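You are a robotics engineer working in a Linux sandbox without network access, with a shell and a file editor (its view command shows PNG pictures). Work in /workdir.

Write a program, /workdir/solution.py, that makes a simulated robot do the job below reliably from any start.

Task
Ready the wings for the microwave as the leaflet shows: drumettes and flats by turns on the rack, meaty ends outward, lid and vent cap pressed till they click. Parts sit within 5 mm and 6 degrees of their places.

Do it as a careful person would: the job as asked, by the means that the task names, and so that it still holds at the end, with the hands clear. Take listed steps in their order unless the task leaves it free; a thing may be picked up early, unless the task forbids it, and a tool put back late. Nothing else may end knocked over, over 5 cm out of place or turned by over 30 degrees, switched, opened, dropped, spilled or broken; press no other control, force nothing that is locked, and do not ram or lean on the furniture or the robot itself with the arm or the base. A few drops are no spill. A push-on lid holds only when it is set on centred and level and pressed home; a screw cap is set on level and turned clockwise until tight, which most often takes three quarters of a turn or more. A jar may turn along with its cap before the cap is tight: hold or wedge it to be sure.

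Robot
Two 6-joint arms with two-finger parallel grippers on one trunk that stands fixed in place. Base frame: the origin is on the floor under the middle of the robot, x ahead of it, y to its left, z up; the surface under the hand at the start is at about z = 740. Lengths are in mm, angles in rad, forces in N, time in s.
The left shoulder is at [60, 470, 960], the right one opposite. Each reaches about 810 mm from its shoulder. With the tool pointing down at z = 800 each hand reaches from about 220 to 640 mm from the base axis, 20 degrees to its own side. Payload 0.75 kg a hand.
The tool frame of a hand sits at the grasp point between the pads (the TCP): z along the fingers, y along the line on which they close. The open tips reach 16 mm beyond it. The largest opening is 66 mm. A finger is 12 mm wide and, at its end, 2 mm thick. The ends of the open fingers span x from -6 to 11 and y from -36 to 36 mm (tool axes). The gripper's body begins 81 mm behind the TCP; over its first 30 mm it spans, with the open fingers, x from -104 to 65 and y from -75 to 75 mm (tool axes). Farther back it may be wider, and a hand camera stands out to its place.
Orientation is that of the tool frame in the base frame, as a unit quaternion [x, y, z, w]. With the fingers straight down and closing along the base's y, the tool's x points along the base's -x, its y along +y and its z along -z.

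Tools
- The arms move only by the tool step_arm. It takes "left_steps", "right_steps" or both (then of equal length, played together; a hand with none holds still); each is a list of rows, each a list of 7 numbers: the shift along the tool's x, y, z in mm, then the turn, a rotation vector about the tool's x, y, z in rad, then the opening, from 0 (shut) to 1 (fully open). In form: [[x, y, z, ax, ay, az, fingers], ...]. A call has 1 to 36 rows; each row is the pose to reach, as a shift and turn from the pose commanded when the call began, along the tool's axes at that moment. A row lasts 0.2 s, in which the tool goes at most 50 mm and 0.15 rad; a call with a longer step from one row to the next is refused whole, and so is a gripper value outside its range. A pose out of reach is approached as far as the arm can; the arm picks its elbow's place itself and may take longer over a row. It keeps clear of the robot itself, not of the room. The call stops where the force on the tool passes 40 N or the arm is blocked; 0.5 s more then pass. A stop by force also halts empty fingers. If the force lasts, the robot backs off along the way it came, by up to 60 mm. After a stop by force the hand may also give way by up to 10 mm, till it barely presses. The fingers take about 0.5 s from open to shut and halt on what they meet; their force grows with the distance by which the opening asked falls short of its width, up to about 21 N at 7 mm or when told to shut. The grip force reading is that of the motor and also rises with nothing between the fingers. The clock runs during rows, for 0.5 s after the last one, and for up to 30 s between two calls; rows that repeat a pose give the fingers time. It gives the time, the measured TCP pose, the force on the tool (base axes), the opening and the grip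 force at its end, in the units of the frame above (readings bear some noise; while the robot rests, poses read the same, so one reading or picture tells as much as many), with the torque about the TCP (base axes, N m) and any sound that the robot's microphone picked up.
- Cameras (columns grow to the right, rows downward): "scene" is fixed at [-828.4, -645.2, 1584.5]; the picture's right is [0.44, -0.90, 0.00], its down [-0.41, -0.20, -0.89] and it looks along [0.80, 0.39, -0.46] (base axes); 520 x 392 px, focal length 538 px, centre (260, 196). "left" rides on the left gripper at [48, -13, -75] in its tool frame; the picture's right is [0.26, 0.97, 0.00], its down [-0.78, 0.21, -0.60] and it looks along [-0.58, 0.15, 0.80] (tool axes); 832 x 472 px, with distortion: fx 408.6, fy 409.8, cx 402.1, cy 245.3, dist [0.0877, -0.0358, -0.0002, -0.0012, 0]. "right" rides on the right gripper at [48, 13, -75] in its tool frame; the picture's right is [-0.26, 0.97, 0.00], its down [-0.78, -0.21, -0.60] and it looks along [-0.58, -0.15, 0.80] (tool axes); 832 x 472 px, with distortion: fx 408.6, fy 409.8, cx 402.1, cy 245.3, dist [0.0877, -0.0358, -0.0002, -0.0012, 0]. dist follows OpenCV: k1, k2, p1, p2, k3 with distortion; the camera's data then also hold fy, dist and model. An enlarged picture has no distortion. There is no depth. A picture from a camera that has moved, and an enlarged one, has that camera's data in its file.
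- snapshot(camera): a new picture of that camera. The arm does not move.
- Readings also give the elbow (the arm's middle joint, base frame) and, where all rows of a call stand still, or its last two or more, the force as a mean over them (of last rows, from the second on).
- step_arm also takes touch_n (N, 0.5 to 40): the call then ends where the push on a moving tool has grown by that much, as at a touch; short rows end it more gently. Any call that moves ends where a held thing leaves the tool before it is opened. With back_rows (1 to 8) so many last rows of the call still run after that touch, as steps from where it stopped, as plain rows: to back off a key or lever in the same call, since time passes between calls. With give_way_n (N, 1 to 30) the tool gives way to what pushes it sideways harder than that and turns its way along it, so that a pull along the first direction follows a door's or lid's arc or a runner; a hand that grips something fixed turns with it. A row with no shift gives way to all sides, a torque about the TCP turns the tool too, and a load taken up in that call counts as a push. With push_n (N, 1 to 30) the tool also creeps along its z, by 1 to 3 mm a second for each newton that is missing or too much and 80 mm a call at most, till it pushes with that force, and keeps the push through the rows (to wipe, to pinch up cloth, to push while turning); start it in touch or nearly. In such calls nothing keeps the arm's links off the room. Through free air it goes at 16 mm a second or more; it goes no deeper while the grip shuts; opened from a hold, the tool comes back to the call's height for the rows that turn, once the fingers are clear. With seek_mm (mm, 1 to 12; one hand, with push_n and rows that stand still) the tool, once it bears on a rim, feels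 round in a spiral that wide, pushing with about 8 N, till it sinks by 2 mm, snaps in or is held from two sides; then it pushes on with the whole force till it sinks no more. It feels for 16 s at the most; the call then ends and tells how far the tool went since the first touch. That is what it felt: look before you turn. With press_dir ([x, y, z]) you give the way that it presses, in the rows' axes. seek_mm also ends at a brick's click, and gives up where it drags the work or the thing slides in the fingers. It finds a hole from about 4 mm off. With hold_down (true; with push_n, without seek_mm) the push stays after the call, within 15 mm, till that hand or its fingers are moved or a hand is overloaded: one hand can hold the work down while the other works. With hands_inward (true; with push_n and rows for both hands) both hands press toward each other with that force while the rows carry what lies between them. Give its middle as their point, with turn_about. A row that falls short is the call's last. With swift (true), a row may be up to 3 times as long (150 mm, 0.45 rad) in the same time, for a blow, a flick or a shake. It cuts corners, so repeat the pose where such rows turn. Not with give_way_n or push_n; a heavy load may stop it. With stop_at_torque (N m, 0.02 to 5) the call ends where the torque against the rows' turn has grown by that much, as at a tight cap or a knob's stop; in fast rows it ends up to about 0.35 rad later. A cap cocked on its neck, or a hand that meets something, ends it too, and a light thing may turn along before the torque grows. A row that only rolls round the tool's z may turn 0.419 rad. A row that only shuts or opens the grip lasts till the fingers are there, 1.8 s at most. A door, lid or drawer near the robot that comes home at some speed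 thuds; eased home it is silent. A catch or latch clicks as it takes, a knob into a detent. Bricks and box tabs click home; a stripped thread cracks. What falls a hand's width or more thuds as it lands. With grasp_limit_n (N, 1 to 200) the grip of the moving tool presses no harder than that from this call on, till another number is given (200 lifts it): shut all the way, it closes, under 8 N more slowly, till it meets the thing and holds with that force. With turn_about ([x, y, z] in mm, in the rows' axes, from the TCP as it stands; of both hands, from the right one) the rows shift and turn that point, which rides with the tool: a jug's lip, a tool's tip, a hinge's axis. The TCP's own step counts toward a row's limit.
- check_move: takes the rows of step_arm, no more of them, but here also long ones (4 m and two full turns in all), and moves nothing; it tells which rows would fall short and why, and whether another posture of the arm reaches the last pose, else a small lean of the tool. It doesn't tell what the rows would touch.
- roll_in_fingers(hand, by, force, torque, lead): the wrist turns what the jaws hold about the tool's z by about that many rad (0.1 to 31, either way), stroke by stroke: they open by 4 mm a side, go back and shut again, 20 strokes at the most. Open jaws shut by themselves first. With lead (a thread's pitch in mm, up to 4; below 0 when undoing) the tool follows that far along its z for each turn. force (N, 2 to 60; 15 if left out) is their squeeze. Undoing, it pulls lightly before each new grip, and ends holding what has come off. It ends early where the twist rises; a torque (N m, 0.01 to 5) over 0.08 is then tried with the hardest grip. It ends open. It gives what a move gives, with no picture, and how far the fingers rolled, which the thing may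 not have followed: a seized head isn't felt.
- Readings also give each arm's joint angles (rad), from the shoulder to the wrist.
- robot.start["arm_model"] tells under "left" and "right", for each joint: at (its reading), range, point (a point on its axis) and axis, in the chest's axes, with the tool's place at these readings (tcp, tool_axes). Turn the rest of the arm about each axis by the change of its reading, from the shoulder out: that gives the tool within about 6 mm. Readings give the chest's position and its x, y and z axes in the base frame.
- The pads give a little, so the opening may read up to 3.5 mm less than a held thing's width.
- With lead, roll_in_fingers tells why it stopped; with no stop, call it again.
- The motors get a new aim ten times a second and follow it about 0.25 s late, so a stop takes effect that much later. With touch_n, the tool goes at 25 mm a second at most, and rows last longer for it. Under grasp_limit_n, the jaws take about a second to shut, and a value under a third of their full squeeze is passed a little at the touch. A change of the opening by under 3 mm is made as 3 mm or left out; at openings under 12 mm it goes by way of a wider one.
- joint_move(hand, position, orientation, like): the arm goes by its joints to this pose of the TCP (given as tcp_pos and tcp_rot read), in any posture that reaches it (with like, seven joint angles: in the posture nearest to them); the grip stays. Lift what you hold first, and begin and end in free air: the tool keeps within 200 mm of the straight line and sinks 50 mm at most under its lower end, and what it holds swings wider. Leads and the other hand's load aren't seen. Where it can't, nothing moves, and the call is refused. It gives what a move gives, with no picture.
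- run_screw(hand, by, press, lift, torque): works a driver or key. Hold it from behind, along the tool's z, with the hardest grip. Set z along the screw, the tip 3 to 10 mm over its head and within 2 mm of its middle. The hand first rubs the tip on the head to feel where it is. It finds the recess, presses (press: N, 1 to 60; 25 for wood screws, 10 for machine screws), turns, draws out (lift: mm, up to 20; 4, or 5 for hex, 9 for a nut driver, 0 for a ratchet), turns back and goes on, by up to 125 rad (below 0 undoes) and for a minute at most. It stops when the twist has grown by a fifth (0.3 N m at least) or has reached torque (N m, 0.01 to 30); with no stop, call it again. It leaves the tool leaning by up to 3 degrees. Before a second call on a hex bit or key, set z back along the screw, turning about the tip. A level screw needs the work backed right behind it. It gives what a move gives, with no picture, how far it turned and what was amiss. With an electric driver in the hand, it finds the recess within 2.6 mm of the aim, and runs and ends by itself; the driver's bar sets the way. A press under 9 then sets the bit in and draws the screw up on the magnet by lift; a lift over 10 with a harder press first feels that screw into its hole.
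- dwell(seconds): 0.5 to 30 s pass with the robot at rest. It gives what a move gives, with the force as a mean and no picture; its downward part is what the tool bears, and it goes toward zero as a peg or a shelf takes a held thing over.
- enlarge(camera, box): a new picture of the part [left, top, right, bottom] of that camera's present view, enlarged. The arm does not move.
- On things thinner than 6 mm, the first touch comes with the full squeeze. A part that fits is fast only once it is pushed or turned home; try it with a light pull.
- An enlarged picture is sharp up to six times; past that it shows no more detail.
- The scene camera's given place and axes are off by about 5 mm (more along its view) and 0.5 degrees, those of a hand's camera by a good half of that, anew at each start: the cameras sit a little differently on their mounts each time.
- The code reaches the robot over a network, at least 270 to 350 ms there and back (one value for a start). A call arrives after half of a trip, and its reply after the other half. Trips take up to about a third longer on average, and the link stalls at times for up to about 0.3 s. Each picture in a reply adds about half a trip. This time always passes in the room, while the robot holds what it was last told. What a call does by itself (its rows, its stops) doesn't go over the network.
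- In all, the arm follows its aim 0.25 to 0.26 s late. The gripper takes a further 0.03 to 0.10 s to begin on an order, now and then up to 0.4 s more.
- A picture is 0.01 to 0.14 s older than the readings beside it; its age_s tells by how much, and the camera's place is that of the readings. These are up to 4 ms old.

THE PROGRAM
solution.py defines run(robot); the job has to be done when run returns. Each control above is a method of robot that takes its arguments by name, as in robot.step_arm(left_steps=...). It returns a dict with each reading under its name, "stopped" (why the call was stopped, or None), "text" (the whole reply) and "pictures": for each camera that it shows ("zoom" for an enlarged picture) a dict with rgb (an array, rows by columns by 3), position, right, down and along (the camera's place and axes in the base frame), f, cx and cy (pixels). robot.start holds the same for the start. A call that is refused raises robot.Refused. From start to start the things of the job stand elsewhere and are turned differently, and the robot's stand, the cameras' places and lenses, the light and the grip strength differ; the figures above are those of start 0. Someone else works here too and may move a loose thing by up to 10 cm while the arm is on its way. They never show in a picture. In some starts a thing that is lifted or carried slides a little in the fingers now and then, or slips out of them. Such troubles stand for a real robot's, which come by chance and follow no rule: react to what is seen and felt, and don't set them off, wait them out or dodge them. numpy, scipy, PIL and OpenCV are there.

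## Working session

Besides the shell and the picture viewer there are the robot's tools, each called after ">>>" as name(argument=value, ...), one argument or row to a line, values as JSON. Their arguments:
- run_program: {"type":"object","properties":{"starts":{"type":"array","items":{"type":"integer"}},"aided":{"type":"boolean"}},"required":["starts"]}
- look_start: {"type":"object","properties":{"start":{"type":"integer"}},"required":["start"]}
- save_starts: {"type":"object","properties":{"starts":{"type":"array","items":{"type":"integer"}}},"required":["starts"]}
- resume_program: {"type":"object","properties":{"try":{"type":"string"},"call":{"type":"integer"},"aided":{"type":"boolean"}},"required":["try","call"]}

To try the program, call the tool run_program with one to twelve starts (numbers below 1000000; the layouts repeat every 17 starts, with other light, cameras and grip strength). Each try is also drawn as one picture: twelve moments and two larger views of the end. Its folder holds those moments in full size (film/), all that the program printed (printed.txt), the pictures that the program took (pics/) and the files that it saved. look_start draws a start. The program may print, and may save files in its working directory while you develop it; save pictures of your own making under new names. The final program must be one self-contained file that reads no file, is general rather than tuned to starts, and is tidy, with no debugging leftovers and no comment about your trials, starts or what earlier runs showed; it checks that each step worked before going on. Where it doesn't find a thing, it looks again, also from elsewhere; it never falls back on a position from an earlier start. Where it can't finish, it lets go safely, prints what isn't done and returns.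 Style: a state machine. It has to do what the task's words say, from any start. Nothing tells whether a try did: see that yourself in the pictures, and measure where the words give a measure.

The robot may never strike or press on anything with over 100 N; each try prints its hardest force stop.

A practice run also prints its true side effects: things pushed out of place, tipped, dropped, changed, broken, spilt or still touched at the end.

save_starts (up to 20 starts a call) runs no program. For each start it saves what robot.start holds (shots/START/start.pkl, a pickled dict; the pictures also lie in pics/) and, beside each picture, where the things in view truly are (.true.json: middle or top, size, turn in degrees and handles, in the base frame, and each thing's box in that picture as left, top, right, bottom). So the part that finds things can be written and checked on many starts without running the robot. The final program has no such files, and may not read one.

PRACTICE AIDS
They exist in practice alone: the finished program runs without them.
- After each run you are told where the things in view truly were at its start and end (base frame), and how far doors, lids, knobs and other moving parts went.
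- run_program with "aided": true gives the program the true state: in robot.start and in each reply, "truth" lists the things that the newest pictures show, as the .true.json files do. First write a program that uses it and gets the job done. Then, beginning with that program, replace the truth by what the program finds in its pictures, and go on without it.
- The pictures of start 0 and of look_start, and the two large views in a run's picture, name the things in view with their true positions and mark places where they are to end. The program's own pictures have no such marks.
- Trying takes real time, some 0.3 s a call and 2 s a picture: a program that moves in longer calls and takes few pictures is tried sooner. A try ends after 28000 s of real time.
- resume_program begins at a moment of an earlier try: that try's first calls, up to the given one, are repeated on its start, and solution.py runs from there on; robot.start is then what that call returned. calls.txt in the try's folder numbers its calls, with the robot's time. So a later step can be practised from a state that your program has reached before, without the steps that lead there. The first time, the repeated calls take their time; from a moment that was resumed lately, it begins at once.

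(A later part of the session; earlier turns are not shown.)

```bash
cd /workdir; cat src/e_wings.py src/f_calibration.py src/g_arm.py
```

```text
# ---------------------------------------------------------------- the wings' shapes

def wing_mesh(table):
    """Each line is a cross-section: its x, the height of its middle, and its radius at every 30 degrees."""
    rows = np.array(table.split(), float).reshape(-1, 14)
    spokes = np.roll(circle(1, 0, 12), 1, axis=1)
    return np.insert(rows[:, :2], 1, 0, axis=1)[:, None] + rows[:, 2:, None] * spokes


# The meaty end of a wing lies at -x; its origin is on the surface under its middle.
DRUMETTE_MESH = wing_mesh("""
    -35.9 14.0  3.2  1.6  1.0  1.0  1.0  1.8  3.5  5.5  7.0  7.9  7.4  5.5
    -34.9 14.2  6.5  4.9  4.2  4.0  4.4  5.7  7.4  9.1 10.1 11.5 11.2  9.3
    -32.5 14.7  9.3  8.6  8.5  7.9  8.2  9.4 11.4 13.4 13.0 13.9 13.8 11.5
    -29.0 15.4 14.5 14.5 13.4 12.3 12.5 12.3 13.8 15.5 15.7 15.3 15.4 14.8
    -24.0 16.3 16.5 15.8 15.3 15.0 15.4 14.3 14.7 16.7 16.7 16.3 18.5 18.7
    -18.0 16.7 16.8 16.7 16.7 17.2 17.3 16.3 16.1 17.2 16.9 16.7 19.5 19.8
    -12.0 15.8 16.6 16.8 17.1 18.0 18.4 17.1 16.7 17.4 16.7 15.8 17.2 17.4
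     -6.0 14.9 14.7 15.8 15.5 16.2 16.6 15.4 15.4 16.4 15.9 14.9 16.2 16.1
      0.0 14.0 12.6 12.9 13.4 14.0 14.2 13.0 12.2 13.3 13.2 14.0 15.1 14.0
      6.0 12.8  9.9  9.8 10.1 10.7 11.3 10.8 10.6 10.8 10.7 11.2 11.7 11.0
     12.0 11.6  8.5  8.5  7.6  7.4  8.2  8.8  8.9  8.6  8.6  9.3 10.0  9.5
     18.0 10.4  6.5  6.6  6.4  6.6  6.8  7.0  8.1  8.1  8.0  8.9  9.4  8.1
     24.0 10.0  7.0  7.6  8.5  8.8  7.7  6.9  7.1  7.9  8.6  9.1  8.7  8.0
     29.0 10.0  9.8 10.8 13.3 13.1 11.7  9.9  9.4 10.2 10.3 10.0 10.4  9.6
     32.5 10.0  8.9  9.9 11.9 12.6 11.7  9.7  9.0  9.7 10.4 10.0 10.4  9.2
     35.1 10.0  6.3  6.6  7.6  8.7  8.6  8.0  7.1  7.8  8.9 10.0  9.5  7.7
     36.1 10.0  4.2  3.8  4.1  4.3  4.6  5.0  4.7  4.8  6.0  7.0  6.7  5.4""")
FLAT_MESH = wing_mesh("""
    -36.8  9.0  1.3  1.0  1.0  1.6  2.9  4.8  6.9  6.7  5.9  5.2  3.9  2.4
    -35.5  9.2  4.4  4.0  3.9  4.2  5.2  7.0  8.4  8.1  8.0  7.8  6.9  5.7
    -32.8  9.9  8.4  7.8  7.5  7.4  7.4  7.9  9.2  9.3  9.2  9.5  9.5  9.1
    -29.0 10.9 10.5 10.7 10.6 10.3  9.8  9.5 11.2 11.9 11.2 10.9 11.2 10.8
    -24.0 12.1 12.9 14.1 13.1 12.7 12.0 11.3 12.7 14.0 13.4 12.1 11.9 11.4
    -18.0 13.2 15.2 15.7 15.5 15.0 14.4 13.4 14.5 15.5 14.8 13.2 13.5 14.0
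    -12.0 13.8 16.5 16.8 16.4 15.7 15.1 14.6 15.6 15.6 14.5 13.8 15.0 15.7
     -6.0 14.4 16.2 16.9 16.6 16.0 15.6 15.5 16.3 15.7 14.6 14.4 15.1 15.7
      0.0 15.0 15.9 16.6 17.0 16.2 15.4 16.5 16.6 14.8 14.4 15.0 15.9 16.3
      6.0 14.7 15.5 15.9 16.7 15.8 14.9 16.2 15.5 14.2 14.0 14.7 16.8 17.0
     12.0 14.4 15.0 13.8 13.7 14.1 13.9 13.5 14.8 14.9 14.4 14.4 16.5 15.8
     18.0 14.1 15.7 13.6 12.4 12.0 11.7 12.2 14.7 15.2 14.6 14.1 15.3 15.8
     24.0 13.3 13.5 12.5 11.7 11.2 11.1 11.8 14.0 14.7 14.4 13.3 13.7 13.9
     29.0 12.4 11.3 10.6 10.7 10.2  9.8 10.6 12.2 13.7 13.7 12.4 12.3 12.3
     32.2 11.7  9.2  8.3  8.0  7.5  6.8  7.8 10.0 12.2 12.3 11.7 11.3 10.4
     34.3 11.2  6.4  5.0  4.1  3.6  3.6  4.4  6.3  9.1 10.6 10.8 10.1  8.5
     35.0 11.0  4.1  2.3  1.2  1.0  1.0  1.8  3.4  5.7  7.8  8.9  8.4  6.4""")

WING = dict(roughness=0.7, squeeze=5, tips=10.5, seat=TABLE + 8, entry=9)
DRUMETTE = Part("drumette", 37, 34, lambda eye: [body_edge(eye, DRUMETTE_MESH)], handle=-16, width=33, **WING)
FLAT = Part("flat", 37, 31, lambda eye: [body_edge(eye, FLAT_MESH)], handle=-4, width=32, **WING)
MESHES = {DRUMETTE: DRUMETTE_MESH, FLAT: FLAT_MESH}
GLAZES = {DRUMETTE: "barbecue", FLAT: "honey"}
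PAN_FLOOR = TABLE + 4

# The wings' places in the frame of the rack.
BAYS = [level(0, 0, 0, k * np.pi / 4) @ level(71, 0, WING["seat"] - RACK.seat, np.pi) for k in range(8)]

# sure: how much better the wing fits the picture than it would the other way round.
Wing = namedtuple("Wing", "kind pose sure")


def glaze_at(view, kind, pose):
    """How much of the back of a wing at this pose has the kind's glaze."""
    pixels = view.project(carry(pose, options(range(-26, 11, 4), (-4, 0, 4), [20]).T))
    return ((view.sample(GLAZES[kind], pixels) > 0) & view.shows(pixels)).mean()


def wing_guesses(view, kind, centre, span, foot):
    """For each patch of the kind's glaze within span of the centre, the two ways in which a wing may lie there."""
    grid = plan_grid(centre, span + 50, 2.0)
    mask = (plan_view(view, GLAZES[kind], grid, foot + 17) > 0).astype(np.uint8)
    mask = cv2.morphologyEx(mask, cv2.MORPH_OPEN, np.ones((3, 3)))
    count, labels = cv2.connectedComponents(cv2.morphologyEx(mask, cv2.MORPH_CLOSE, np.ones((3, 3))))
    for label in range(1, count):
        points = grid[labels == label][:, :2]
        middle = points.mean(axis=0)
        if 120 < len(points) < 1000 and norm(middle - centre[:2]) < span + 12:
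            axis = np.linalg.eigh(np.cov(points.T))[1][:, 1]
            yield [level(*middle, foot, np.arctan2(way[1], way[0])) @ level(-0.6 * kind.handle, 0, 0)
                   for way in (axis, -axis)]


def fit_wing(view, kind, guesses, hidden):
    worse, better = sorted((fit_part(view, kind, guess, [6, 6, 1.5, 0.03, 0.03, 0.25], hidden) for guess in guesses),
                           key=lambda fit: fit.share)
    return Wing(kind, better.pose, better.share - worse.share) if better.share > 0.5 and better.count > 25 else None


# ---------------------------------------------------------------- calibration

FINGER = np.array([[-3, 0, 16], [8, 0, 16], [8, 3, 16], [-3, 3, 16], [-30, 0, -56], [-5, 0, -56],
                   [26, 19, -41], [-20, 19, -41], [21, 23, -56]])
KNUCKLE = np.array([[17 + 16 * np.cos(a), y, -57 + 16 * np.sin(a)]
                    for a in np.arange(8) * np.pi / 4 for y in (12, 40)])
PALM = options((-104, -50, 10, 65), (-75, -25, 25, 75), [-81]).T
PAD = np.array([2.0, 0, 7])


def finger_bodies(opening):
    """Corners of the convex pieces of the two fingers, in the tool's frame."""
    return [(body + [0, opening / 2, 0]) * [1, side, 1] for body in (FINGER, KNUCKLE) for side in (1, -1)]


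class Calibration:
    """Learns how an arm's readings differ from the truth, from pictures of parts that stand level and still.

    The errors: six joint offsets, the camera's seat (shift, turn) and the shoulder's seat (height, two tilts).
    """
    SPREAD = np.r_[np.array([1, 2, 2, 4, 2, 4]) * DEG, [3] * 3, [0.35 * DEG] * 3, 3, [0.6 * DEG] * 2]
    NOISE = np.array([0.4, 0.4, 0.4, 0.1 * DEG, 0.1 * DEG])

    def __init__(self, linkage, mount):
        self.linkage, self.mount = linkage, mount
        self.error = np.zeros(len(self.SPREAD))
        self.doubt = np.diag(self.SPREAD ** 2)
        self.shift = np.zeros(2)  # makes this arm's frame agree with the other's
        self.sightings = []

    def base(self, error):
        seat = level(*self.linkage.shoulder)
        return nudged(seat, np.array([*self.shift, *error[12:15], 0])) @ inv(seat)

    def tool(self, joints):
        """The tool's true pose at these joint readings."""
        return self.base(self.error) @ self.linkage.forward(joints + self.error[:6])

    def joints(self, tool):
        """The joint readings at which the tool truly has this pose."""
        return self.linkage.inverse(inv(self.base(self.error)) @ tool) - self.error[:6]

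    def camera(self, joints, error):
        return self.base(error) @ self.linkage.forward(joints + error[:6]) @ nudged(self.mount, error[6:12])

    def view(self, picture, opening):
        joints = self.linkage.inverse(camera_pose(picture) @ inv(self.mount))
        view = View(picture, self.camera(joints, self.error))
        view.joints, view.tool = joints, self.tool(joints)
        margin = int(6 + 7 * np.sqrt(np.diag(self.doubt)[6:9].max()))
        for body in finger_bodies(opening):
            view.hide(carry(view.tool, body), margin)
        return view

    def learn(self, view, fit, stay, foot):
        """Add a sighting and solve anew. Sightings with the same stay show one part at one place."""
        weight = np.linalg.cholesky(inv(fit.covariance[:5, :5] + np.diag(self.NOISE ** 2))).T
        self.sightings.append((view.joints, inv(view.pose) @ fit.pose, weight, foot, stay))
        joints, seen, weights, feet = (np.array(column) for column in list(zip(*self.sightings))[:4])
        stays = sorted({s[4] for s in self.sightings})
        member = np.array([[s[4] == stay for stay in stays] for s in self.sightings], float)
        n = len(self.error)

        def misses(x):
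            poses = self.camera(joints, x[:n]) @ seen
            miss = np.column_stack([poses[:, :2, 3] - member @ x[n:].reshape(-1, 2), poses[:, 2, 3] - feet,
                                    -poses[:, 1, 2], poses[:, 0, 2]])
            miss = np.einsum("nij,nj->ni", weights, miss)
            size = (miss ** 2).sum(axis=1, keepdims=True) / 12 + 1e-9
            return np.concatenate([(miss * np.sqrt(np.log1p(size) / size)).ravel(), x[:n] / self.SPREAD])

        places = member.T @ (self.camera(joints, self.error) @ seen)[:, :2, 3] / member.sum(axis=0)[:, None]
        solved = least_squares(misses, np.concatenate([self.error, places.ravel()]), x_scale="jac", ftol=1e-5)
        self.error = solved.x[:n]
        self.doubt = inv(solved.jac.T @ solved.jac)[:n, :n]
        self.misfit = np.sqrt((solved.fun[:-n].reshape(-1, 5) ** 2).mean(axis=1))
        return self.camera(view.joints, self.error) @ seen[-1]


# ---------------------------------------------------------------- moving an arm

CLEAR = TABLE + 160  # the height at which an empty hand travels


class Arm:
    """One arm with its camera. Poses given to it and by it are true ones, as far as its calibration knows."""
    PLAY = np.array([6, 13.5, 10.5, 3, 2.5, 5]) / 1000  # how far friction lets each joint trail its command
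    SAG = np.array([0, -18.5, -10, 0, 0, 0]) / 1000  # the command that makes up for gravity
    STIFFNESS = np.array([43, 265, 227, 10.4, 37.1, 10.4]) * 1000  # N mm / rad

    def __init__(self, robot, side):
        self.robot, self.side, self.clicks = robot, side, 0
        self.linkage = Linkage(robot.start, side)
        self.take_in(robot.start)
        self.calibration = Calibration(self.linkage, inv(self.reading) @ camera_pose(robot.start["pictures"][side]))
        self.command, self.opening, self.sag = self.reading, FULL_OPENING, self.SAG.copy()

    def call(self, control, **arguments):
        try:
            return getattr(self.robot, control)(**arguments)
        except self.robot.Refused as refusal:
            raise Setback(f"{control} was refused: {refusal}") from None

    def take_in(self, reply):
        self.reply = reply
        rot = Rotation.from_quat(reply[self.side + "_tcp_rot"]).as_matrix()
        self.reading = frame(rot, reply[self.side + "_tcp_pos"])
        self.joints = self.linkage.inverse(self.reading)
        self.width = min(FULL_OPENING, reply[self.side + "_gripper_width"])
        self.clicks += bool(re.search("heard.*(snap|click)", reply["text"]))

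    @property
    def tool(self):
        return self.calibration.tool(self.joints)

    def look(self):
        return self.calibration.view(self.call("snapshot", camera=self.side)["pictures"][self.side], self.width)

    def send(self, commands, **settings):
        """Run commanded poses as the rows of one call."""
        steps = inv(self.command) @ np.array(commands)
        rows = np.column_stack([steps[:, :3, 3], Rotation.from_matrix(steps[:, :3, :3]).as_rotvec(),
                                np.full(len(steps), self.opening / FULL_OPENING)])
        self.take_in(self.call("step_arm", **{self.side + "_steps": rows.round(6).tolist()}, **settings))
        if self.reply["stopped"] or "out of reach" in self.reply["text"]:
            self.command = self.reading
            raise Setback(f"the {self.side} arm stopped: {self.reply['stopped'] or 'out of reach'}")
        self.command = commands[-1]

    def get_in_step(self):
        """In free air, give the arm an absolute command, so that later rows start from a known one."""
        command = self.linkage.forward(self.joints + self.SAG)
        self.take_in(self.call("joint_move", hand=self.side, position=command[:3, 3].tolist(),
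                               orientation=Rotation.from_matrix(command[:3, :3]).as_quat().tolist(),
                               like=self.reply[self.side + "_joint angles"]))
        self.command, self.sag = command, self.SAG.copy()

    def response(self, command, joints):
        """Where friction and gravity leave the joints under a command."""
        aim = self.linkage.inverse(command) - self.sag
        return np.clip(joints, aim - self.PLAY, aim + self.PLAY)

    def run(self, commands):
        """Send commands, and correct the sag by where the arm has got to."""
        for some in np.array_split(commands, 1 + len(commands) // 30):
            expected = self.joints
            for command in some:
                expected = self.response(command, expected)
            self.send(some)
            self.sag += 0.8 * (expected - self.joints)

    def move(self, goal, speed=30.0):
        """Go to a pose, easing in and out, each joint led past its friction; speed is in mm a row."""
        at, last = self.joints, self.calibration.joints(goal)
        probe = self.linkage.forward(self.linkage.way(at, last, np.linspace(0, 1, 13)))
        strides = gap(probe[:-1], probe[1:])
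        rows = 12 * 1.5 * max(norm(strides[:, :3], axis=1).max() / speed, norm(strides[:, 3:], axis=1).max() / 0.11)
        t = np.linspace(0, 1, int(rows) + 3)[1:]
        lead, aims = np.clip(self.linkage.inverse(self.command) - self.sag - at, -self.PLAY, self.PLAY), []
        for joints in self.linkage.way(at, last, t * t * (3 - 2 * t)):
            lead = np.clip(lead + 4 * (joints - at), -self.PLAY, self.PLAY)
            aims.append(joints + self.sag + lead)
            at = joints
        self.run(self.linkage.forward(np.array(aims)))

    def shift(self, goal, point=(0, 0, 0), stride=4.0):
        """Bring a point of the tool to a place by rows without a turn, which the arm follows most finely."""
        command, joints, commands = self.command.copy(), self.joints, []
        start = carry(self.tool, point)
        for place in np.linspace(start, goal, int(norm(goal - start) / stride) + 3)[1:]:
            for _ in range(12):
                command[:3, 3] += place - carry(self.calibration.tool(self.response(command, joints)), point)
            joints = self.response(command, joints)
            commands.append(command.copy())
        self.run(commands)

    def settle(self, goal, point=(0, 0, 0)):
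        """Shift till the point is where it should be."""
        for _ in range(4):
            if norm((carry(self.tool, point) - goal) * [1, 1, 0.6]) < 0.8:
                return
            self.shift(goal, point)

    def press(self, forces):
        """Push straight down, harder and harder, till a click is heard; then ease off."""
        levers = (self.linkage.forward(self.joints + 1e-3 * np.eye(6))[:, 2, 3] - self.reading[2, 3]) / 1e-3
        rest, clicks = self.joints + self.sag, self.clicks

        def ramp(aim):
            self.send(self.linkage.forward(np.linspace(self.linkage.inverse(self.command), aim, 6)[[1, 2, 3, 4, 5, 5]]))

        for force in forces:
            give = -force * levers / self.STIFFNESS
            ramp(rest + give + np.clip(give, -self.PLAY, self.PLAY))
            if self.clicks > clicks:
                break
        ramp(self.joints + self.sag)

    def grip(self, opening, force=200):
        self.opening = opening
        self.send([self.command] * 3, grasp_limit_n=force)

    def bearing(self, point):
        return np.arctan2(*(np.asarray(point)[:2] - self.linkage.shoulder[:2])[::-1])

    def strain(self, poses):
        return self.linkage.strain(self.calibration.joints(poses))

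    def aloft(self, pose, height):
        """The pose raised to a height if it is lower, and drawn in toward the shoulder till it is in reach."""
        pose = raised(pose, max(0, height - pose[2, 3]))
        while self.calibration.joints(pose)[2] < self.linkage.LOW[2]:
            pose = level(*-4 * heading_vector(self.bearing(pose[:3, 3]))) @ pose
        return pose

    def travel(self, goal, height=CLEAR, speed=42.0):
        """Rise to a height if need be, cross over, and come down to the goal."""
        if self.tool[2, 3] < height - 5:
            self.move(self.aloft(self.tool, height))
        if self.opening and self.tool[2, 3] > CLEAR - 20:
            self.get_in_step()
        self.move(self.aloft(goal, height), speed)
        if goal[2, 3] < height:
            self.move(goal, speed / 2)

    def vantages(self, target, distance, heading, tilt, roll=0.0):
        """Tool poses from which the camera has the target above the fingertips, and the strain of each."""
        rot = hand_rotation(self.bearing(target) + heading, tilt, roll)
        sight = carry(self.calibration.mount, np.multiply.outer(distance, [0, -0.26, 0.966]))
        poses = frame(rot, target - np.einsum("...ij,...j->...i", rot, sight))
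        x, z = poses[:, 0, 3], poses[:, 2, 3]
        return poses, np.where((z > CLEAR - 10) & (x > 200) & (x < 660), self.strain(poses), np.inf)
```

```bash
cd /workdir; cat src/h_bench.py src/i_hands.py
```

```text
# ---------------------------------------------------------------- looking for things

class Bench:
    """What is known of the things on the table, and how the arms look at them."""
    SEARCH = ((520, 220), (330, 220), (330, 470), (560, 470), (330, -30), (560, -30))

    def __init__(self, robot):
        self.arms = self.left, self.right = Arm(robot, "left"), Arm(robot, "right")
        self.places = {}  # the last known pose of each part
        self.platter = [DISH]  # the parts that are together
        self.astray = set()  # parts that may lie tilted, or on top of something
        self.hold = None
        self.stays, self.new_stay = {}, itertools.count()

    def other(self, arm):
        return self.right if arm is self.left else self.left

    def nearest_arm(self, pose):
        return min(self.arms, key=lambda arm: norm(arm.linkage.shoulder - pose[:3, 3]))

    def park(self, arm):
        goal = frame(hand_rotation(0.0), arm.linkage.shoulder + [280, 0, 30])
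        if apart(arm.tool, goal) > 40 or arm.tool[2, 3] < CLEAR:
            arm.travel(goal)

    def use(self, arm):
        """The arm, with the other one out of its way unless that holds something."""
        if not self.hold:
            self.park(self.other(arm))
        return arm

    def views(self, arm, target, distance, count=3, tilt=-0.15):
        """Views of a place, the first from as near the wished pose as can be reached, the others from elsewhere."""
        distances, headings, tilts = options(distance * np.array([1, 1.15, 1.3, 1.5, 1.8]),
                                             np.arange(-2.7, 2.71, 0.3), np.arange(-0.5, 0.71, 0.1))
        poses, cost = arm.vantages(np.array(target, float), distances, headings, tilts)
        cost += 3 * (distances / distance - 1) + 0.2 * headings ** 2 + 3 * (tilts - tilt) ** 2
        if self.hold:
            cost[(apart(poses, self.hold.arm.tool) < 260) | (abs(headings) > 1.3)] = np.inf
        for _ in range(count):
            best = np.argmin(cost)
            if np.isfinite(cost[best]):
                self.use(arm).travel(poses[best])
                yield arm.look()
                cost[abs(headings - headings[best]) < 0.7] = np.inf

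    def sweep(self, arm):
        """Views all over an arm's side of the table, each with its middle."""
        for x, y in self.SEARCH:
            middle = np.array([x, y * np.sign(arm.linkage.shoulder[1]), TABLE])
            for view in self.views(arm, middle, 450, 1):
                yield view, middle

    def screen(self, view, part, pose):
        """Mask of what hides a part that stands at this pose."""
        hidden = view.hidden.copy()
        axis = level(*(self.places[RACK] if part in MESHES else pose)[:2, 3], 0)
        if part in (DISH, RACK, COVER):
            hidden |= view.patches(GLAZES.values(), 6)
        if part is RACK and part in self.platter:
            hidden |= 1 - view.outline(carry(axis, circle(117, TABLE + DISH.height)))
        for top in (POT, LID, CAP) if part in self.platter or part in MESHES else ():
            if top in self.platter and top.seat > part.seat:
                hidden |= view.outline(top.hull(raised(axis, top.seat)), 5)
        return hidden

    def sight(self, arm, view, part, near, span):
        """The part's pose, if the view shows it within span of a place."""
        seated, known = part in self.platter, self.places.get(part)
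        foot = part.seat if seated else TABLE
        doubt = 8 if len(arm.calibration.sightings) < 4 else 1
        spread = [5 + doubt, 5 + doubt, 1.5 * doubt, 0.008 * doubt, 0.008 * doubt, 0.05]
        if part in self.astray:
            foot, spread = known[2, 3], [8, 8, 12, 0.2, 0.2, 0.05]
        stencil = part.seated_stencil if seated and part.seated_stencil else part.stencil
        for guess in itertools.chain([] if known is None else [known], spot(view, stencil, near, span, foot)):
            fit = fit_part(view, part, guess, spread, self.screen(view, part, guess))
            if fit.share > 0.55 and fit.count > 15 and np.trace(fit.covariance[:2, :2]) < (1.5 * spread[2]) ** 2:
                pose = fit.pose
                if part not in self.astray:
                    if part in (DISH, RACK) or not seated:
                        pose = self.learn(arm, view, part, fit, foot, 4 + 4 * doubt)
                    ray = view.eye - pose[:3, 3] - [0, 0, part.height / 2]
                    pose = level(*pose[:3, 3] + ray * (foot - pose[2, 3]) / ray[2], yaw_of(pose))
                eighths = 0 if known is None else round((yaw_of(known) - yaw_of(pose)) / (np.pi / 4))
                self.places[part] = pose @ level(0, 0, 0, eighths * np.pi / 4)
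                return self.places[part]
        return None

    def learn(self, arm, view, part, fit, foot, unmoved):
        """Calibrate on a part that stands level at a known height; gives its corrected pose."""
        stay, before = self.stays.get((arm, part), (None, None))
        if stay is None or apart(fit.pose, before) > unmoved:
            stay = next(self.new_stay)
        self.stays[arm, part] = stay, arm.calibration.learn(view, fit, stay, foot)
        return self.stays[arm, part][1]

    def sight_platter(self, arm, view, span=130, guides=(COVER, RACK, DISH)):
        """Note where the platter stands, by the first of the guides that the view shows."""
        before = dict(self.places)
        for part in guides:
            if part in self.platter and self.sight(arm, view, part, before[part][:3, 3], span) is not None:
                moved = level(*(self.places[part] - before[part])[:2, 3], 0)
                self.places.update({other: moved @ before[other] for other in self.platter if other is not part})
                return True
        return False

    def spy(self, arm, view, part, near, span):
        """Whether the view shows a loose part, or the platter that holds it."""
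        if part in self.platter and part in self.places:
            return self.sight_platter(arm, view, span)
        return self.sight(arm, view, part, near, span) is not None

    def leads(self, part, arms):
        """Places worth a close look: where the part was last seen, then where a search shows it."""
        if part in self.places:
            yield self.places[part]
        for arm in arms:
            for view, middle in self.sweep(arm):
                if self.spy(arm, view, part, middle, 330):
                    yield self.places[part]

    def find(self, part, arm=None):
        """Find a part and look at it closely; gives the view that shows it."""
        for place in self.leads(part, (arm, self.other(arm)) if arm else (self.right, self.left)):
            looker = arm or self.nearest_arm(place)
            for view in self.views(looker, place[:3, 3] + [0, 0, part.height / 2], 200 + part.radius, 2):
                if self.spy(looker, view, part, place[:3, 3], 140):
                    return view
        raise Setback(f"the {part.name} is not to be seen")

    def align(self):
        """Bring the two arms' frames to agree where the dish stands."""
        seen = []
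        for arm in self.arms:
            self.find(DISH, arm)
            seen.append(self.places[DISH])
        if apart(*seen) > 40:
            raise Setback("the dish has moved")
        self.left.calibration.shift += (seen[1] - seen[0])[:2, 3]
        self.stays.clear()

    def calibrate(self, arm, part, count=8):
        """Look at a large part from postures that differ as much as they can."""
        self.find(part, arm)
        choices = options((250, 320, 390), np.arange(-1.5, 1.51, 0.25), np.arange(-0.4, 0.51, 0.15), (-0.35, 0, 0.35))
        tried = [arm.joints]
        while len(arm.calibration.sightings) <= count:
            if len(tried) > 2 * count:
                raise Setback(f"the {part.name} is too hard to see")
            near = self.places[part][:3, 3]
            poses, strain = arm.vantages(near, *choices)
            poses = poses[strain < 1.2]
            novelty = norm((arm.calibration.joints(poses)[:, None] - tried) * [2, 1, 1, 1, 1, 0.7], axis=-1)
            arm.travel(poses[np.argmax(novelty.min(axis=1))])
            tried.append(arm.joints)
            self.sight(arm, arm.look(), part, near, 140)

    def wings_in(self, view, centre, span, expected=()):
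        """The wings that a view shows within span of a place; expected: poses at which some may lie."""
        likely = [(kind, [pose, pose @ level(0, 0, 0, np.pi)])
                  for pose in expected for kind in MESHES if glaze_at(view, kind, pose) > 0.45]
        others = [(kind, guesses) for kind in MESHES for guesses in wing_guesses(view, kind, centre, span, PAN_FLOOR)]
        wings = []
        for kind, guesses in likely + others:
            if all(apart(guesses[0], wing.pose) > 22 for wing in wings):
                guesses = [raised(pose, self.floor_under(view, pose) - pose[2, 3]) for pose in guesses]
                wings += filter(None, [fit_wing(view, kind, guesses, self.screen(view, kind, guesses[0]))])
        return wings

    def floor_under(self, view, pose):
        """The height of what a wing lies on: the rack, the table or the pan."""
        if apart(pose, self.places[DISH]) < DISH.radius:
            return WING["seat"]
        around = view.project(carry(level(*pose[:2, 3], TABLE), circle(48, 0)))
        return TABLE if (view.sample("mint", around) > 0).mean() > 0.6 else PAN_FLOOR

    def clearance(self, views, grid):
        """For each point of a plan grid, how far the nearest thing other than the platter or the table's edge is."""
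        bare = np.zeros(grid.shape[:2], bool)
        for view in views:
            pixels = view.project(grid + [0, 0, TABLE])
            behind_dish = view.shows(pixels, 1 - view.outline(DISH.hull(self.places[DISH]), 6))
            bare |= behind_dish | (plan_view(view, "mint", grid, TABLE) > -0.5) & view.shows(pixels)
        bare = cv2.morphologyEx(bare.astype(np.uint8), cv2.MORPH_CLOSE, np.ones((3, 3)))
        for part, pose in self.places.items():
            if part not in self.platter:
                bare[norm(grid[..., :2] - pose[:2, 3], axis=-1) < part.radius + 8] = 0
        return distance_transform_edt(np.pad(bare, 1))[1:-1, 1:-1] * norm(grid[0, 1] - grid[0, 0])


# ---------------------------------------------------------------- handling things

Plan = namedtuple("Plan", "cost arm tool")
Hold = namedtuple("Hold", "arm part pose origin")  # pose: of the part, in the tool's frame


def grips(part):
    """Tool poses, in the part's frame, in which the fingers can take it."""
    tilts = np.linspace(0, part.lean, 10)
    if part in MESHES:
        heading, outward, roll = options((0, np.pi), np.arange(-20, 31, 5) * DEG, (-4 * DEG, 0, 4 * DEG))
        tilt = outward * np.cos(heading)
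    else:
        heading, tilt, roll = options(np.arange(12) * np.pi / 6 if part is DISH else [0], tilts, [0])
    pads = np.outer(part.tips + 9 * np.cos(tilt) + 6 * abs(np.sin(tilt)), [0, 0, 1]) + [part.handle, 0, 0]
    return frame(hand_rotation(heading, tilt, roll), pads) @ level(*-PAD)


def alike(a, b, distance, angle):
    step = gap(a, b)
    return norm(step[:3]) < distance and norm(step[3:]) < angle


class Hands(Bench):
    """Picks parts up and sets them down."""
    LIFT = 25  # how far a part is moved straight up or down beyond its entry

    def crowding(self, tools, part, place):
        """How deep the open hand would reach into the things around a part's place."""
        hand = np.vstack([*finger_bodies(part.width + 20), PALM])
        points = np.swapaxes(tools[..., :3, :3] @ hand.T, -1, -2) + tools[..., None, :3, 3]
        spared = [part] + (self.platter if apart(place, self.places[DISH]) < DISH.radius or part is DISH else [])
        depth = np.zeros(tools.shape[:-2])
        for other, pose in self.places.items():
            if other not in spared:
                inside = np.minimum(other.radius + 10 - norm(points[..., :2] - pose[:2, 3], axis=-1),
                                    pose[2, 3] + other.height + 6 - points[..., 2])
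                depth = np.maximum(depth, inside.max(axis=-1))
        return depth

    def stances(self, arm, part, place, tools):
        """For tool poses in the frame of a part at a place: how each is best turned about it, and the cost."""
        spins = np.zeros((1, len(tools)))
        if part not in (DISH, *MESHES):
            spins = np.arange(-16, 16)[:, None] * np.pi / 16 + heading_of(arm.tool) - heading_of(place @ tools)
        poses = place @ frame(turn(2, spins), np.zeros(3)) @ tools
        change = np.minimum(0.3, norm(poses[..., :3, :3] - arm.tool[:3, :3], axis=(-1, -2)))
        cost = np.maximum(arm.strain(poses), arm.strain(raised(poses, part.entry + self.LIFT)))
        cost += 0.3 * self.crowding(poses, part, place) + 0.4 * change
        return poses[cost.argmin(axis=0), np.arange(len(tools))], cost.min(axis=0)

    def plan(self, part, source, target, arms=None):
        """The easiest way to take a part from one place to another, with the tool's pose at the first."""
        tools, plans = grips(part), []
        for arm in arms or self.arms:
            (poses, here), (_, there) = (self.stances(arm, part, place, tools) for place in (source, target))
            cost = here + there + 1.5 * np.arccos(-tools[:, 2, 2].clip(-1, 1)) ** 2 + 3 * abs(tools[:, 2, 1])
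            plans.append(Plan(cost.min(), arm, poses[cost.argmin()]))
        return min(plans, key=lambda plan: plan.cost)

    def approach(self, arm, part, source, target, locate):
        """Hover over a part till locate, given a view, finds it where the hand aims; gives it and the tool's pose."""
        aimed = None
        for _ in range(5):
            cost, _, tool = self.plan(part, source, target, [arm])
            if not np.isfinite(cost):
                raise Setback(f"the {part.name} or its place is out of reach")
            if aimed is not None and alike(aimed, tool, 12, 0.2):
                return source, tool
            self.use(arm).travel(arm.aloft(raised(tool, 55) @ level(15, 0, 0), 0))
            aimed, source = tool, locate(arm.look())
            if source is None:
                break
        raise Setback(f"the {part.name} is no longer where it was")

    def reach(self, arm, tool, opening):
        arm.grip(opening)
        arm.move(raised(tool, self.LIFT), 15)
        arm.shift(tool[:3, 3])
        arm.settle(tool[:3, 3])

    def withdraw(self, arm, opening):
        arm.grip(min(FULL_OPENING, opening))
        arm.shift(arm.tool[:3, 3] + [0, 0, 35], stride=6)
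        arm.grip(FULL_OPENING)
        self.stays.clear()

    def pick(self, arm, part, source, target, locate):
        source, tool = self.approach(arm, part, source, target, locate)
        self.reach(arm, tool, min(FULL_OPENING, part.width + 20))
        arm.grip(0, part.squeeze)
        if abs(arm.width + 1.5 - part.width) > 6:
            self.withdraw(arm, part.width + 20)
            raise Setback(f"the fingers missed the {part.name}")
        pose = inv(arm.tool) @ source
        pose[1, 3] -= carry(pose, [part.handle, 0, part.tips + 9])[1]
        self.hold = Hold(arm, part, pose, source)
        self.look_in_hand()
        arm.shift(arm.tool[:3, 3] + [0, 0, self.LIFT])
        self.places.pop(part, None)
        self.astray.discard(part)

    def look_in_hand(self):
        """Check how the held part sits in the fingers; gives the view, with the part masked."""
        arm, part, pose, _ = self.hold
        if arm.width < part.width / 2:
            raise Setback(f"the {part.name} has slipped out")
        view = arm.look()
        hidden = view.hidden | view.patches(GLAZES.values(), 6) if part is COVER else view.hidden
        fast, slid = (fit_part(view, part, view.tool @ pose, spread, hidden)
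                      for spread in ([1.5, 1.5, 1, 0.01, 0.01, 0.03], [6, 6, 6, 0.15, 0.15, 0.15]))
        fit = slid if slid.share > fast.share + 0.12 else fast
        if fit.share > 0.4:
            self.hold = self.hold._replace(pose=inv(view.tool) @ fit.pose)
        if part in (POT, LID, CAP):
            view.hide(part.hull(view.tool @ self.hold.pose), 6)
        return view

    def stance(self, target):
        """The tool's pose that has the held part at a place."""
        arm, part, pose, _ = self.hold
        (tool,), (cost,) = self.stances(arm, part, target, inv(pose)[None])
        if not np.isfinite(cost):
            raise Setback(f"the place for the {part.name} is out of reach")
        return tool

    def bring(self, goal):
        """Take the held part to a tool pose, no higher than it takes to clear what stands near the way."""
        arm, part, pose, _ = self.hold
        if alike(arm.tool, goal, 35, 0.3) and apart(arm.tool, goal) < 15:
            return arm.move(goal, 10)
        way = arm.linkage.forward(arm.linkage.way(arm.joints, arm.calibration.joints(goal), np.linspace(0, 1, 20)))
        tops = [place[2, 3] + other.height for other, place in self.places.items()
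                if apart(way, place).min() < other.radius + part.radius + 45]
        foot = max(tops + [WING["seat"] + DRUMETTE.height]) + 16
        arm.travel(goal, foot + goal[2, 3] - (goal @ pose)[2, 3], 30)

    def put(self, target, locate):
        """Set the held part down on its place, which locate finds anew in each view. The fingers keep their hold."""
        arm, part = self.hold.arm, self.hold.part
        height, low = part.entry + self.LIFT, part.entry + 6
        for _ in range(8):
            aimed = self.stance(target)
            self.bring(raised(aimed, height))
            target = locate(self.look_in_hand())
            if target is None:
                raise Setback(f"the place for the {part.name} is not to be seen")
            goal = self.stance(target)
            if height > low or not alike(arm.tool, raised(goal, low), 7, 2 * DEG):
                height = low if alike(aimed, goal, 12, 0.2) else part.entry + self.LIFT
            elif self.lower(target, low):
                return target
        raise Setback(f"the {part.name} does not go into its place")

    def lower(self, target, height):
        """Let the held part down from straight above; if it lands on something higher, lift it again."""
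        arm, foot = self.hold.arm, self.hold.pose[:3, 3]
        arm.settle(target[:3, 3] + [0, 0, height], foot)
        arm.shift(target[:3, 3] - [0, 0, 1], foot, 3)
        self.look_in_hand()
        pose = arm.tool @ self.hold.pose
        if pose[2, 3] < target[2, 3] + 4 and tilt_of(pose) < 6 * DEG:
            return True
        arm.shift(target[:3, 3] + [0, 0, height], foot)
        return False

    def release(self):
        (arm, part, pose, _), self.hold = self.hold, None
        if part not in MESHES:
            self.places[part] = arm.tool @ pose
        self.withdraw(arm, part.width + 13)

    def let_go(self):
        """Put back what is held, or note where it fell, and open the hands."""
        if self.hold:
            arm, part, pose, origin = self.hold
            self.park(self.other(arm))
            arm.grip(0, part.squeeze)
            if arm.width > part.width / 2:
                goal = self.stance(origin)
                self.bring(raised(goal, self.LIFT))
                arm.shift(goal[:3, 3])
            self.release()
            if part not in MESHES:
                self.astray.add(part)
                self.places[part] = level(*self.places[part][:2, 3], TABLE)
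        for arm in self.arms:
            if arm.opening < FULL_OPENING:
                self.withdraw(arm, arm.width + 13)

    def witness(self):
        """Let the idle arm see where the dish stands, as the held rack hides it from the other."""
        watcher = self.other(self.hold.arm)
        for view in self.views(watcher, self.places[DISH][:3, 3], 400, tilt=0.2):
            view.hidden |= view.patches(["black"], 1)
            if self.sight_platter(watcher, view):
                return True
        return False

    def drag_ends(self, step):
        """The dish's poses, with x along the way, before and after it is drawn by a level step."""
        source = level(*self.places[DISH][:3, 3], np.arctan2(step[1], step[0]))
        return source, source @ level(norm(step) + 14, 0, 0)

    def drag(self, arm, step):
        """Draw the dish along the table with the shut fingers inside its wall."""
        source, target = self.drag_ends(step)

        def locate(view):
            if self.sight_platter(arm, view, 30, (DISH, RACK)) and apart(self.places[DISH], source) < 30:
                return self.drag_ends(step)[0]
            return None

        source, tool = self.approach(arm, DISH, source, target, locate)
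        self.reach(arm, tool, 0)
        arm.shift(tool[:3, 3] + (norm(step) + 14) * source[:3, 0], stride=8)
        self.places.update({part: level(*step, 0) @ self.places[part] for part in self.platter})
        arm.shift(arm.tool[:3, 3] - 10 * source[:3, 0])
        self.withdraw(arm, 0)
```

```bash
cd /workdir; cat src/j_job.py; cat dev/dv.py dev/show.py
```

```text
# ---------------------------------------------------------------- the job

class Job:
    """The state machine. Each state looks before it acts, so it can be run again after a setback."""
    SETBACKS = 7  # a state is given up after so many in a row
    BASES = {RACK: DISH, POT: RACK, LID: POT, COVER: DISH, CAP: COVER}
    GUIDES = {COVER: (LID,), CAP: (COVER, LID)}  # what shows the platter's place past a held part
    FORCES = {LID: (10, 15, 20, 26), CAP: (13, 17, 21, 26)}

    def __init__(self, robot):
        self.hands = Hands(robot)
        self.states = [
            ("looking round", self.survey),
            ("rack in the dish", lambda: self.seat(RACK)),
            ("sauce pot in the hub", lambda: self.seat(POT)),
            ("lid clicked on", lambda: self.seat(LID)),
            ("dish in reach of both arms", self.ready_for_wings),
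            ("drumettes on the rack", lambda: self.lay(DRUMETTE)),
            ("flats on the rack", lambda: self.lay(FLAT)),
            ("cover on the dish", lambda: self.seat(COVER)),
            ("vent cap clicked on", lambda: self.seat(CAP))]
        self.latched = set()
        self.pan = None
        self.parity = self.corrections = 0

    def run(self):
        state = setbacks = 0
        while state < len(self.states) and setbacks < self.SETBACKS:
            name, step = self.states[state]
            try:
                self.hands.let_go()
                state, setbacks = state + step(), 0
            except Setback as setback:
                print(f"{name}: {setback}")
                setbacks += 1
        self.stand_clear()
        left_over = dict.fromkeys(name for name, _ in self.states[state:])
        print("Not done: " + ", ".join(left_over) if left_over else "The wings are ready for the microwave.")

    def stand_clear(self):
        for _ in range(3):
            try:
                self.hands.let_go()
                for arm in self.hands.arms:
                    self.hands.park(arm)
                return
            except Setback as setback:
                print(f"standing clear: {setback}")

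    # Each state gives True when it is done, and False when it has made headway and is to run again.

    def survey(self):
        hands = self.hands
        hands.calibrate(hands.left, RACK)
        hands.calibrate(hands.right, DISH)
        for arm in (hands.right, hands.left):
            for view, middle in hands.sweep(arm):
                for part in self.BASES.keys() - hands.places.keys():
                    hands.sight(arm, view, part, middle, 330)
                if hands.places.keys() >= self.BASES.keys():
                    return True
        return True

    def place_dish(self):
        """Draw the dish to where both arms reach it."""
        hands = self.hands
        for _ in range(3):
            arm = hands.nearest_arm(hands.places[DISH])
            hands.find(DISH, arm)
            way = self.way_for_dish(arm)
            if not way:
                break
            hands.drag(*way)
        return True

    def awkwardness(self, points):
        left, right = (norm(points - arm.linkage.shoulder[:2], axis=-1) for arm in self.hands.arms)
        beyond = np.maximum(0, [left - 560, right - 575, left - 680, right - 625])
        return np.tensordot([1, 2, 4, 4], beyond, 1) / 20

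    def way_for_dish(self, arm):
        """An arm and a step over free table that bring the dish to a clearly better place, if there are such."""
        hands = self.hands
        start = hands.places[DISH][:2, 3]
        if self.awkwardness(start) < 0.8:
            return None
        grid = plan_grid(start, 450, 5.0)
        room = hands.clearance(list(hands.views(arm, [330, start[1] / 2, TABLE], 450)), grid)
        steps = grid[room > 140][:, :2] - start
        cells = ((np.linspace(0, 1, 30)[:, None, None] * steps + 450) / 5).round().astype(int)
        steps = steps[room[cells[..., 0], cells[..., 1]].min(axis=0) > min(132, room[90, 90] - 3)]
        gains = self.awkwardness(start) - self.awkwardness(start + steps) - norm(steps, axis=1) / 400
        for best in np.argsort(-gains)[:(gains > 0.6).sum():5]:
            plan = hands.plan(DISH, *hands.drag_ends(steps[best]))
            if plan.cost < 4:
                return plan.arm, steps[best]
        return None

    def seat_of(self, part):
        return level(*self.hands.places[self.BASES[part]][:2, 3], part.seat)

    def seat(self, part):
        """Put a round part on the platter, press it home if it latches, and check it."""
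        hands = self.hands
        if part not in hands.platter:
            self.fetch(part)
        if part in self.FORCES and part not in self.latched:
            self.press_home(part)
        for view in hands.views(hands.right, self.seat_of(part)[:3, 3] + [0, 0, part.height / 2], 300):
            base = DISH if part is RACK else LID if part is COVER else self.BASES[part] if part is CAP else RACK
            if hands.sight_platter(hands.right, view, guides=[base]):
                pose = hands.sight(hands.right, view, part, self.seat_of(part)[:3, 3], 15)
                if pose is not None and apart(pose, self.seat_of(part)) < 3.5:
                    return True
        hands.platter.remove(part)
        hands.astray.add(part)
        self.latched.discard(part)
        raise Setback(f"the {part.name} does not sit right")

    def fetch(self, part):
        hands = self.hands
        if LID not in hands.platter:
            self.place_dish()
        if part is RACK:
            hands.align()
        hands.find(part)
        arm = hands.plan(part, hands.places[part], self.seat_of(part)).arm

        def locate_seat(view):
            guides = self.GUIDES.get(part, (RACK, DISH))
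            seen = hands.witness() if part is RACK else hands.sight_platter(arm, view, guides=guides)
            return self.seat_of(part) if seen else None

        hands.pick(arm, part, hands.places[part], self.seat_of(part),
                   lambda view: hands.sight(arm, view, part, hands.places[part][:3, 3], 110))
        clicks = arm.clicks
        hands.put(self.seat_of(part), locate_seat)
        if part in self.FORCES and arm.clicks == clicks:
            arm.press(self.FORCES[part][:3])
        if arm.clicks > clicks:
            self.latched.add(part)
        hands.release()
        hands.places[part] = level(*hands.places[part][:2, 3], part.seat, yaw_of(hands.places[part]))
        hands.platter.append(part)

    def press_home(self, part):
        raise Setback("no click")

    def ready_for_wings(self):
        self.place_dish()
        self.hands.align()
        return True

    def inspect(self):
        """The rack's bays, and the wings that lie on the platter."""
        hands = self.hands
        near = norm(hands.places[DISH][:2, 3] - hands.left.linkage.shoulder[:2]) < 620
        arm, found = hands.left if near else hands.right, []
        for view in hands.views(arm, hands.places[DISH][:3, 3] + [0, 0, 20], 290, 4, -0.35):
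            if hands.sight_platter(arm, view, guides=[RACK]):
                rack = hands.places[RACK]
                hands.sight(arm, view, DISH, rack[:3, 3], 15)
                bays = [rack @ bay for bay in BAYS]
                wings = [wing._replace(pose=rack @ wing.pose) for wing in found]
                wings += [new for new in hands.wings_in(view, rack[:3, 3], 110, bays)
                          if all(apart(new.pose, wing.pose) > 22 for wing in wings)]
                found = [wing._replace(pose=inv(rack) @ wing.pose) for wing in wings]
                taken = [bay for bay in bays if sum(glaze_at(view, kind, bay) for kind in MESHES) > 0.4]
                if all(any(apart(bay, wing.pose) < 40 for wing in wings) for bay in taken):
                    return bays, wings
        hands.find(DISH)
        raise Setback("the wings on the rack are not clearly seen")

    def lies_in(self, wing, bay):
        slack = 1.3 if self.corrections > 3 else 1.0
        return apart(wing.pose, bay) < 3.3 * slack and abs(wrap(yaw_of(wing.pose) - yaw_of(bay))) < 4 * DEG * slack

    def lay(self, kind):
        """Lay one wing, or put one right. A wing for a bay that only the other arm reaches goes by way of a near one."""
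        hands = self.hands
        bays, wings = self.inspect()
        votes = Counter((int(np.argmin(apart(np.array(bays), wing.pose))) + (wing.kind is FLAT)) % 2 for wing in wings)
        if votes[1 - self.parity] > votes[self.parity] + 1:
            self.parity = 1 - self.parity
        own = {each: sorted(bays[(self.parity + (each is FLAT)) % 2::2],
                            key=lambda bay: -norm(bay[:3, 3] - hands.left.linkage.shoulder)) for each in MESHES}
        relay = own[FLAT][-1]

        def free(each, mover=None):
            return [bay for bay in own[each] if all(apart(bay, w.pose) > 30 for w in wings if w is not mover)]

        for wing in wings:
            waiting = apart(wing.pose, relay) < 30 and free(wing.kind)
            if waiting or not any(self.lies_in(wing, bay) for bay in own[wing.kind]):
                goals = free(wing.kind) if waiting else sorted(free(wing.kind, wing), key=lambda b: apart(b, wing.pose))
                if goals:
                    self.corrections += not waiting
                    self.move_wing(wing, goals[0])
                    return False
        if not free(kind):
            return True
        loose = self.loose_wings(kind)
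        for goal, limit in ((free(kind)[0], 3.0), (relay, np.inf)):
            cost, wing = min(((hands.plan(kind, wing.pose, goal).cost, wing) for wing in loose), key=lambda c: c[0])
            if cost < limit:
                self.move_wing(wing, goal)
                return False
        raise Setback(f"no {kind.name} can be brought to the rack")

    def loose_wings(self, kind):
        """Wings of a kind that lie in the pan, or else anywhere on the table."""
        hands = self.hands
        at_pan = [] if self.pan is None else ((view, self.pan) for view in hands.views(hands.left, self.pan, 330, 2))
        for view, middle in itertools.chain(at_pan, hands.sweep(hands.left), hands.sweep(hands.right)):
            wings = [wing for wing in hands.wings_in(view, middle, 260)
                     if apart(wing.pose, hands.places[DISH]) > DISH.radius]
            if any(wing.kind is kind for wing in wings):
                self.pan = np.mean([wing.pose[:3, 3] for wing in wings], axis=0)
                return [wing for wing in wings if wing.kind is kind]
        raise Setback(f"no {kind.name} is to be seen")

    def move_wing(self, wing, goal):
        hands = self.hands
        arm, bay = hands.plan(wing.kind, wing.pose, goal).arm, inv(hands.places[RACK]) @ goal

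        def locate_wing(view):
            seen = [w for w in hands.wings_in(view, wing.pose[:3, 3], 30, [wing.pose]) if w.kind is wing.kind]
            return min(seen, key=lambda w: apart(w.pose, wing.pose)).pose if seen else None

        hands.pick(arm, wing.kind, wing.pose, goal, locate_wing)
        hands.put(goal, lambda view: hands.places[RACK] @ bay if hands.sight_platter(arm, view) else None)
        hands.release()


def run(robot):
    Job(robot).run()
import pickle,glob,json,sys,os
src=''.join(open(f).read() for f in sorted(glob.glob('/workdir/src/[a-z]_*.py')))
open('/tmp/lib_all.py','w').write(src)
exec(compile(src,'/tmp/lib_all.py','exec'))
from PIL import Image
np.set_printoptions(precision=2, suppress=True, linewidth=170)
def tcp(r,h): return frame(Rotation.from_quat(r[h+'_tcp_rot']).as_matrix(),r[h+'_tcp_pos'])
def oldlog(run):
    L=pickle.load(open('/workdir/runs/'+run+'/log.pkl','rb')); out=[]; last=None
    for n,k,r in L:
        if 'left_tcp_pos' in r: last=r
        for c,p in r['pictures'].items():
            out.append(dict(pic=p,kind=c,cam=k['camera'] if c=='zoom' else c,read=last,truth=r.get('truth')))
    return L[0][2],out
def dots(im,uv,col=(255,0,255),s=1,r=1):
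    for u in uv:
        if 0<=u[0]<im.shape[1]/s and 0<=u[1]<im.shape[0]/s:
            c=(int(round((u[0]+.5)*s-.5)),int(round((u[1]+.5)*s-.5)))
            if r: cv2.circle(im,c,r,col,-1)
            else: im[min(c[1],im.shape[0]-1),min(c[0],im.shape[1]-1)]=col
def sheet(ims,cols,scale=1.,out='/tmp/a.png'):
    ims=[cv2.resize(np.ascontiguousarray(i),None,fx=scale,fy=scale,interpolation=cv2.INTER_AREA) for i in ims]
    h=max(i.shape[0] for i in ims); w=max(i.shape[1] for i in ims)
    W=np.zeros((h*((len(ims)+cols-1)//cols),w*cols,3),np.uint8)
    for k,i in enumerate(ims): W[k//cols*h:k//cols*h+i.shape[0],k%cols*w:k%cols*w+i.shape[1]]=i
    Image.fromarray(W).save(out)
class Run:
    """pictures of a logged run"""
    def __init__(s,run):
        s.dir=glob.glob('/workdir/runs/'+run+'*')[0] if not os.path.isdir('/workdir/runs/'+run) else '/workdir/runs/'+run
        s.log,s.looks=pickle.load(open(s.dir+'/log.pkl','rb')); s.start=s.log[0][2]
        s.files=[f for f in sorted(glob.glob(s.dir+'/pics/*.png'),key=lambda f:int(os.path.basename(f).split('_')[0])) if not os.path.basename(f).startswith('000')]
        s.cal={}
        for h in ('left','right'):
            s.cal[h]=Calibration(Linkage(s.start,h),inv(tcp(s.start,h))@camera_pose(s.start['pictures'][h]))
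    def __len__(s): return len(s.looks)
    def view(s,i,final=False):
        l=s.looks[i]; h=l['side']; c=s.cal[h]; src=[x for x in s.looks if x['side']==h][-1] if final else l
        c.error,c.doubt=src['error'],src['doubt']; r=s.log[l['call']][2]
        p=dict(r['pictures'][h]); p['rgb']=np.array(Image.open(s.files[i]).convert('RGB'))
        v=c.view(p,l['width']); v.truth=r.get('truth'); v.side=h; v.call=l['call']; v.width=l['width']; return v
exec(open('/workdir/dev/dv.py').read())
R=Run(sys.argv[1]); ims=[]
for i in map(int,sys.argv[4:]):
    v=R.view(i); im=v.rgb.copy(); cv2.putText(im,str(i),(8,30),0,1,(255,0,255),2); ims.append(im)
sheet(ims,int(sys.argv[2]),float(sys.argv[3]))
```

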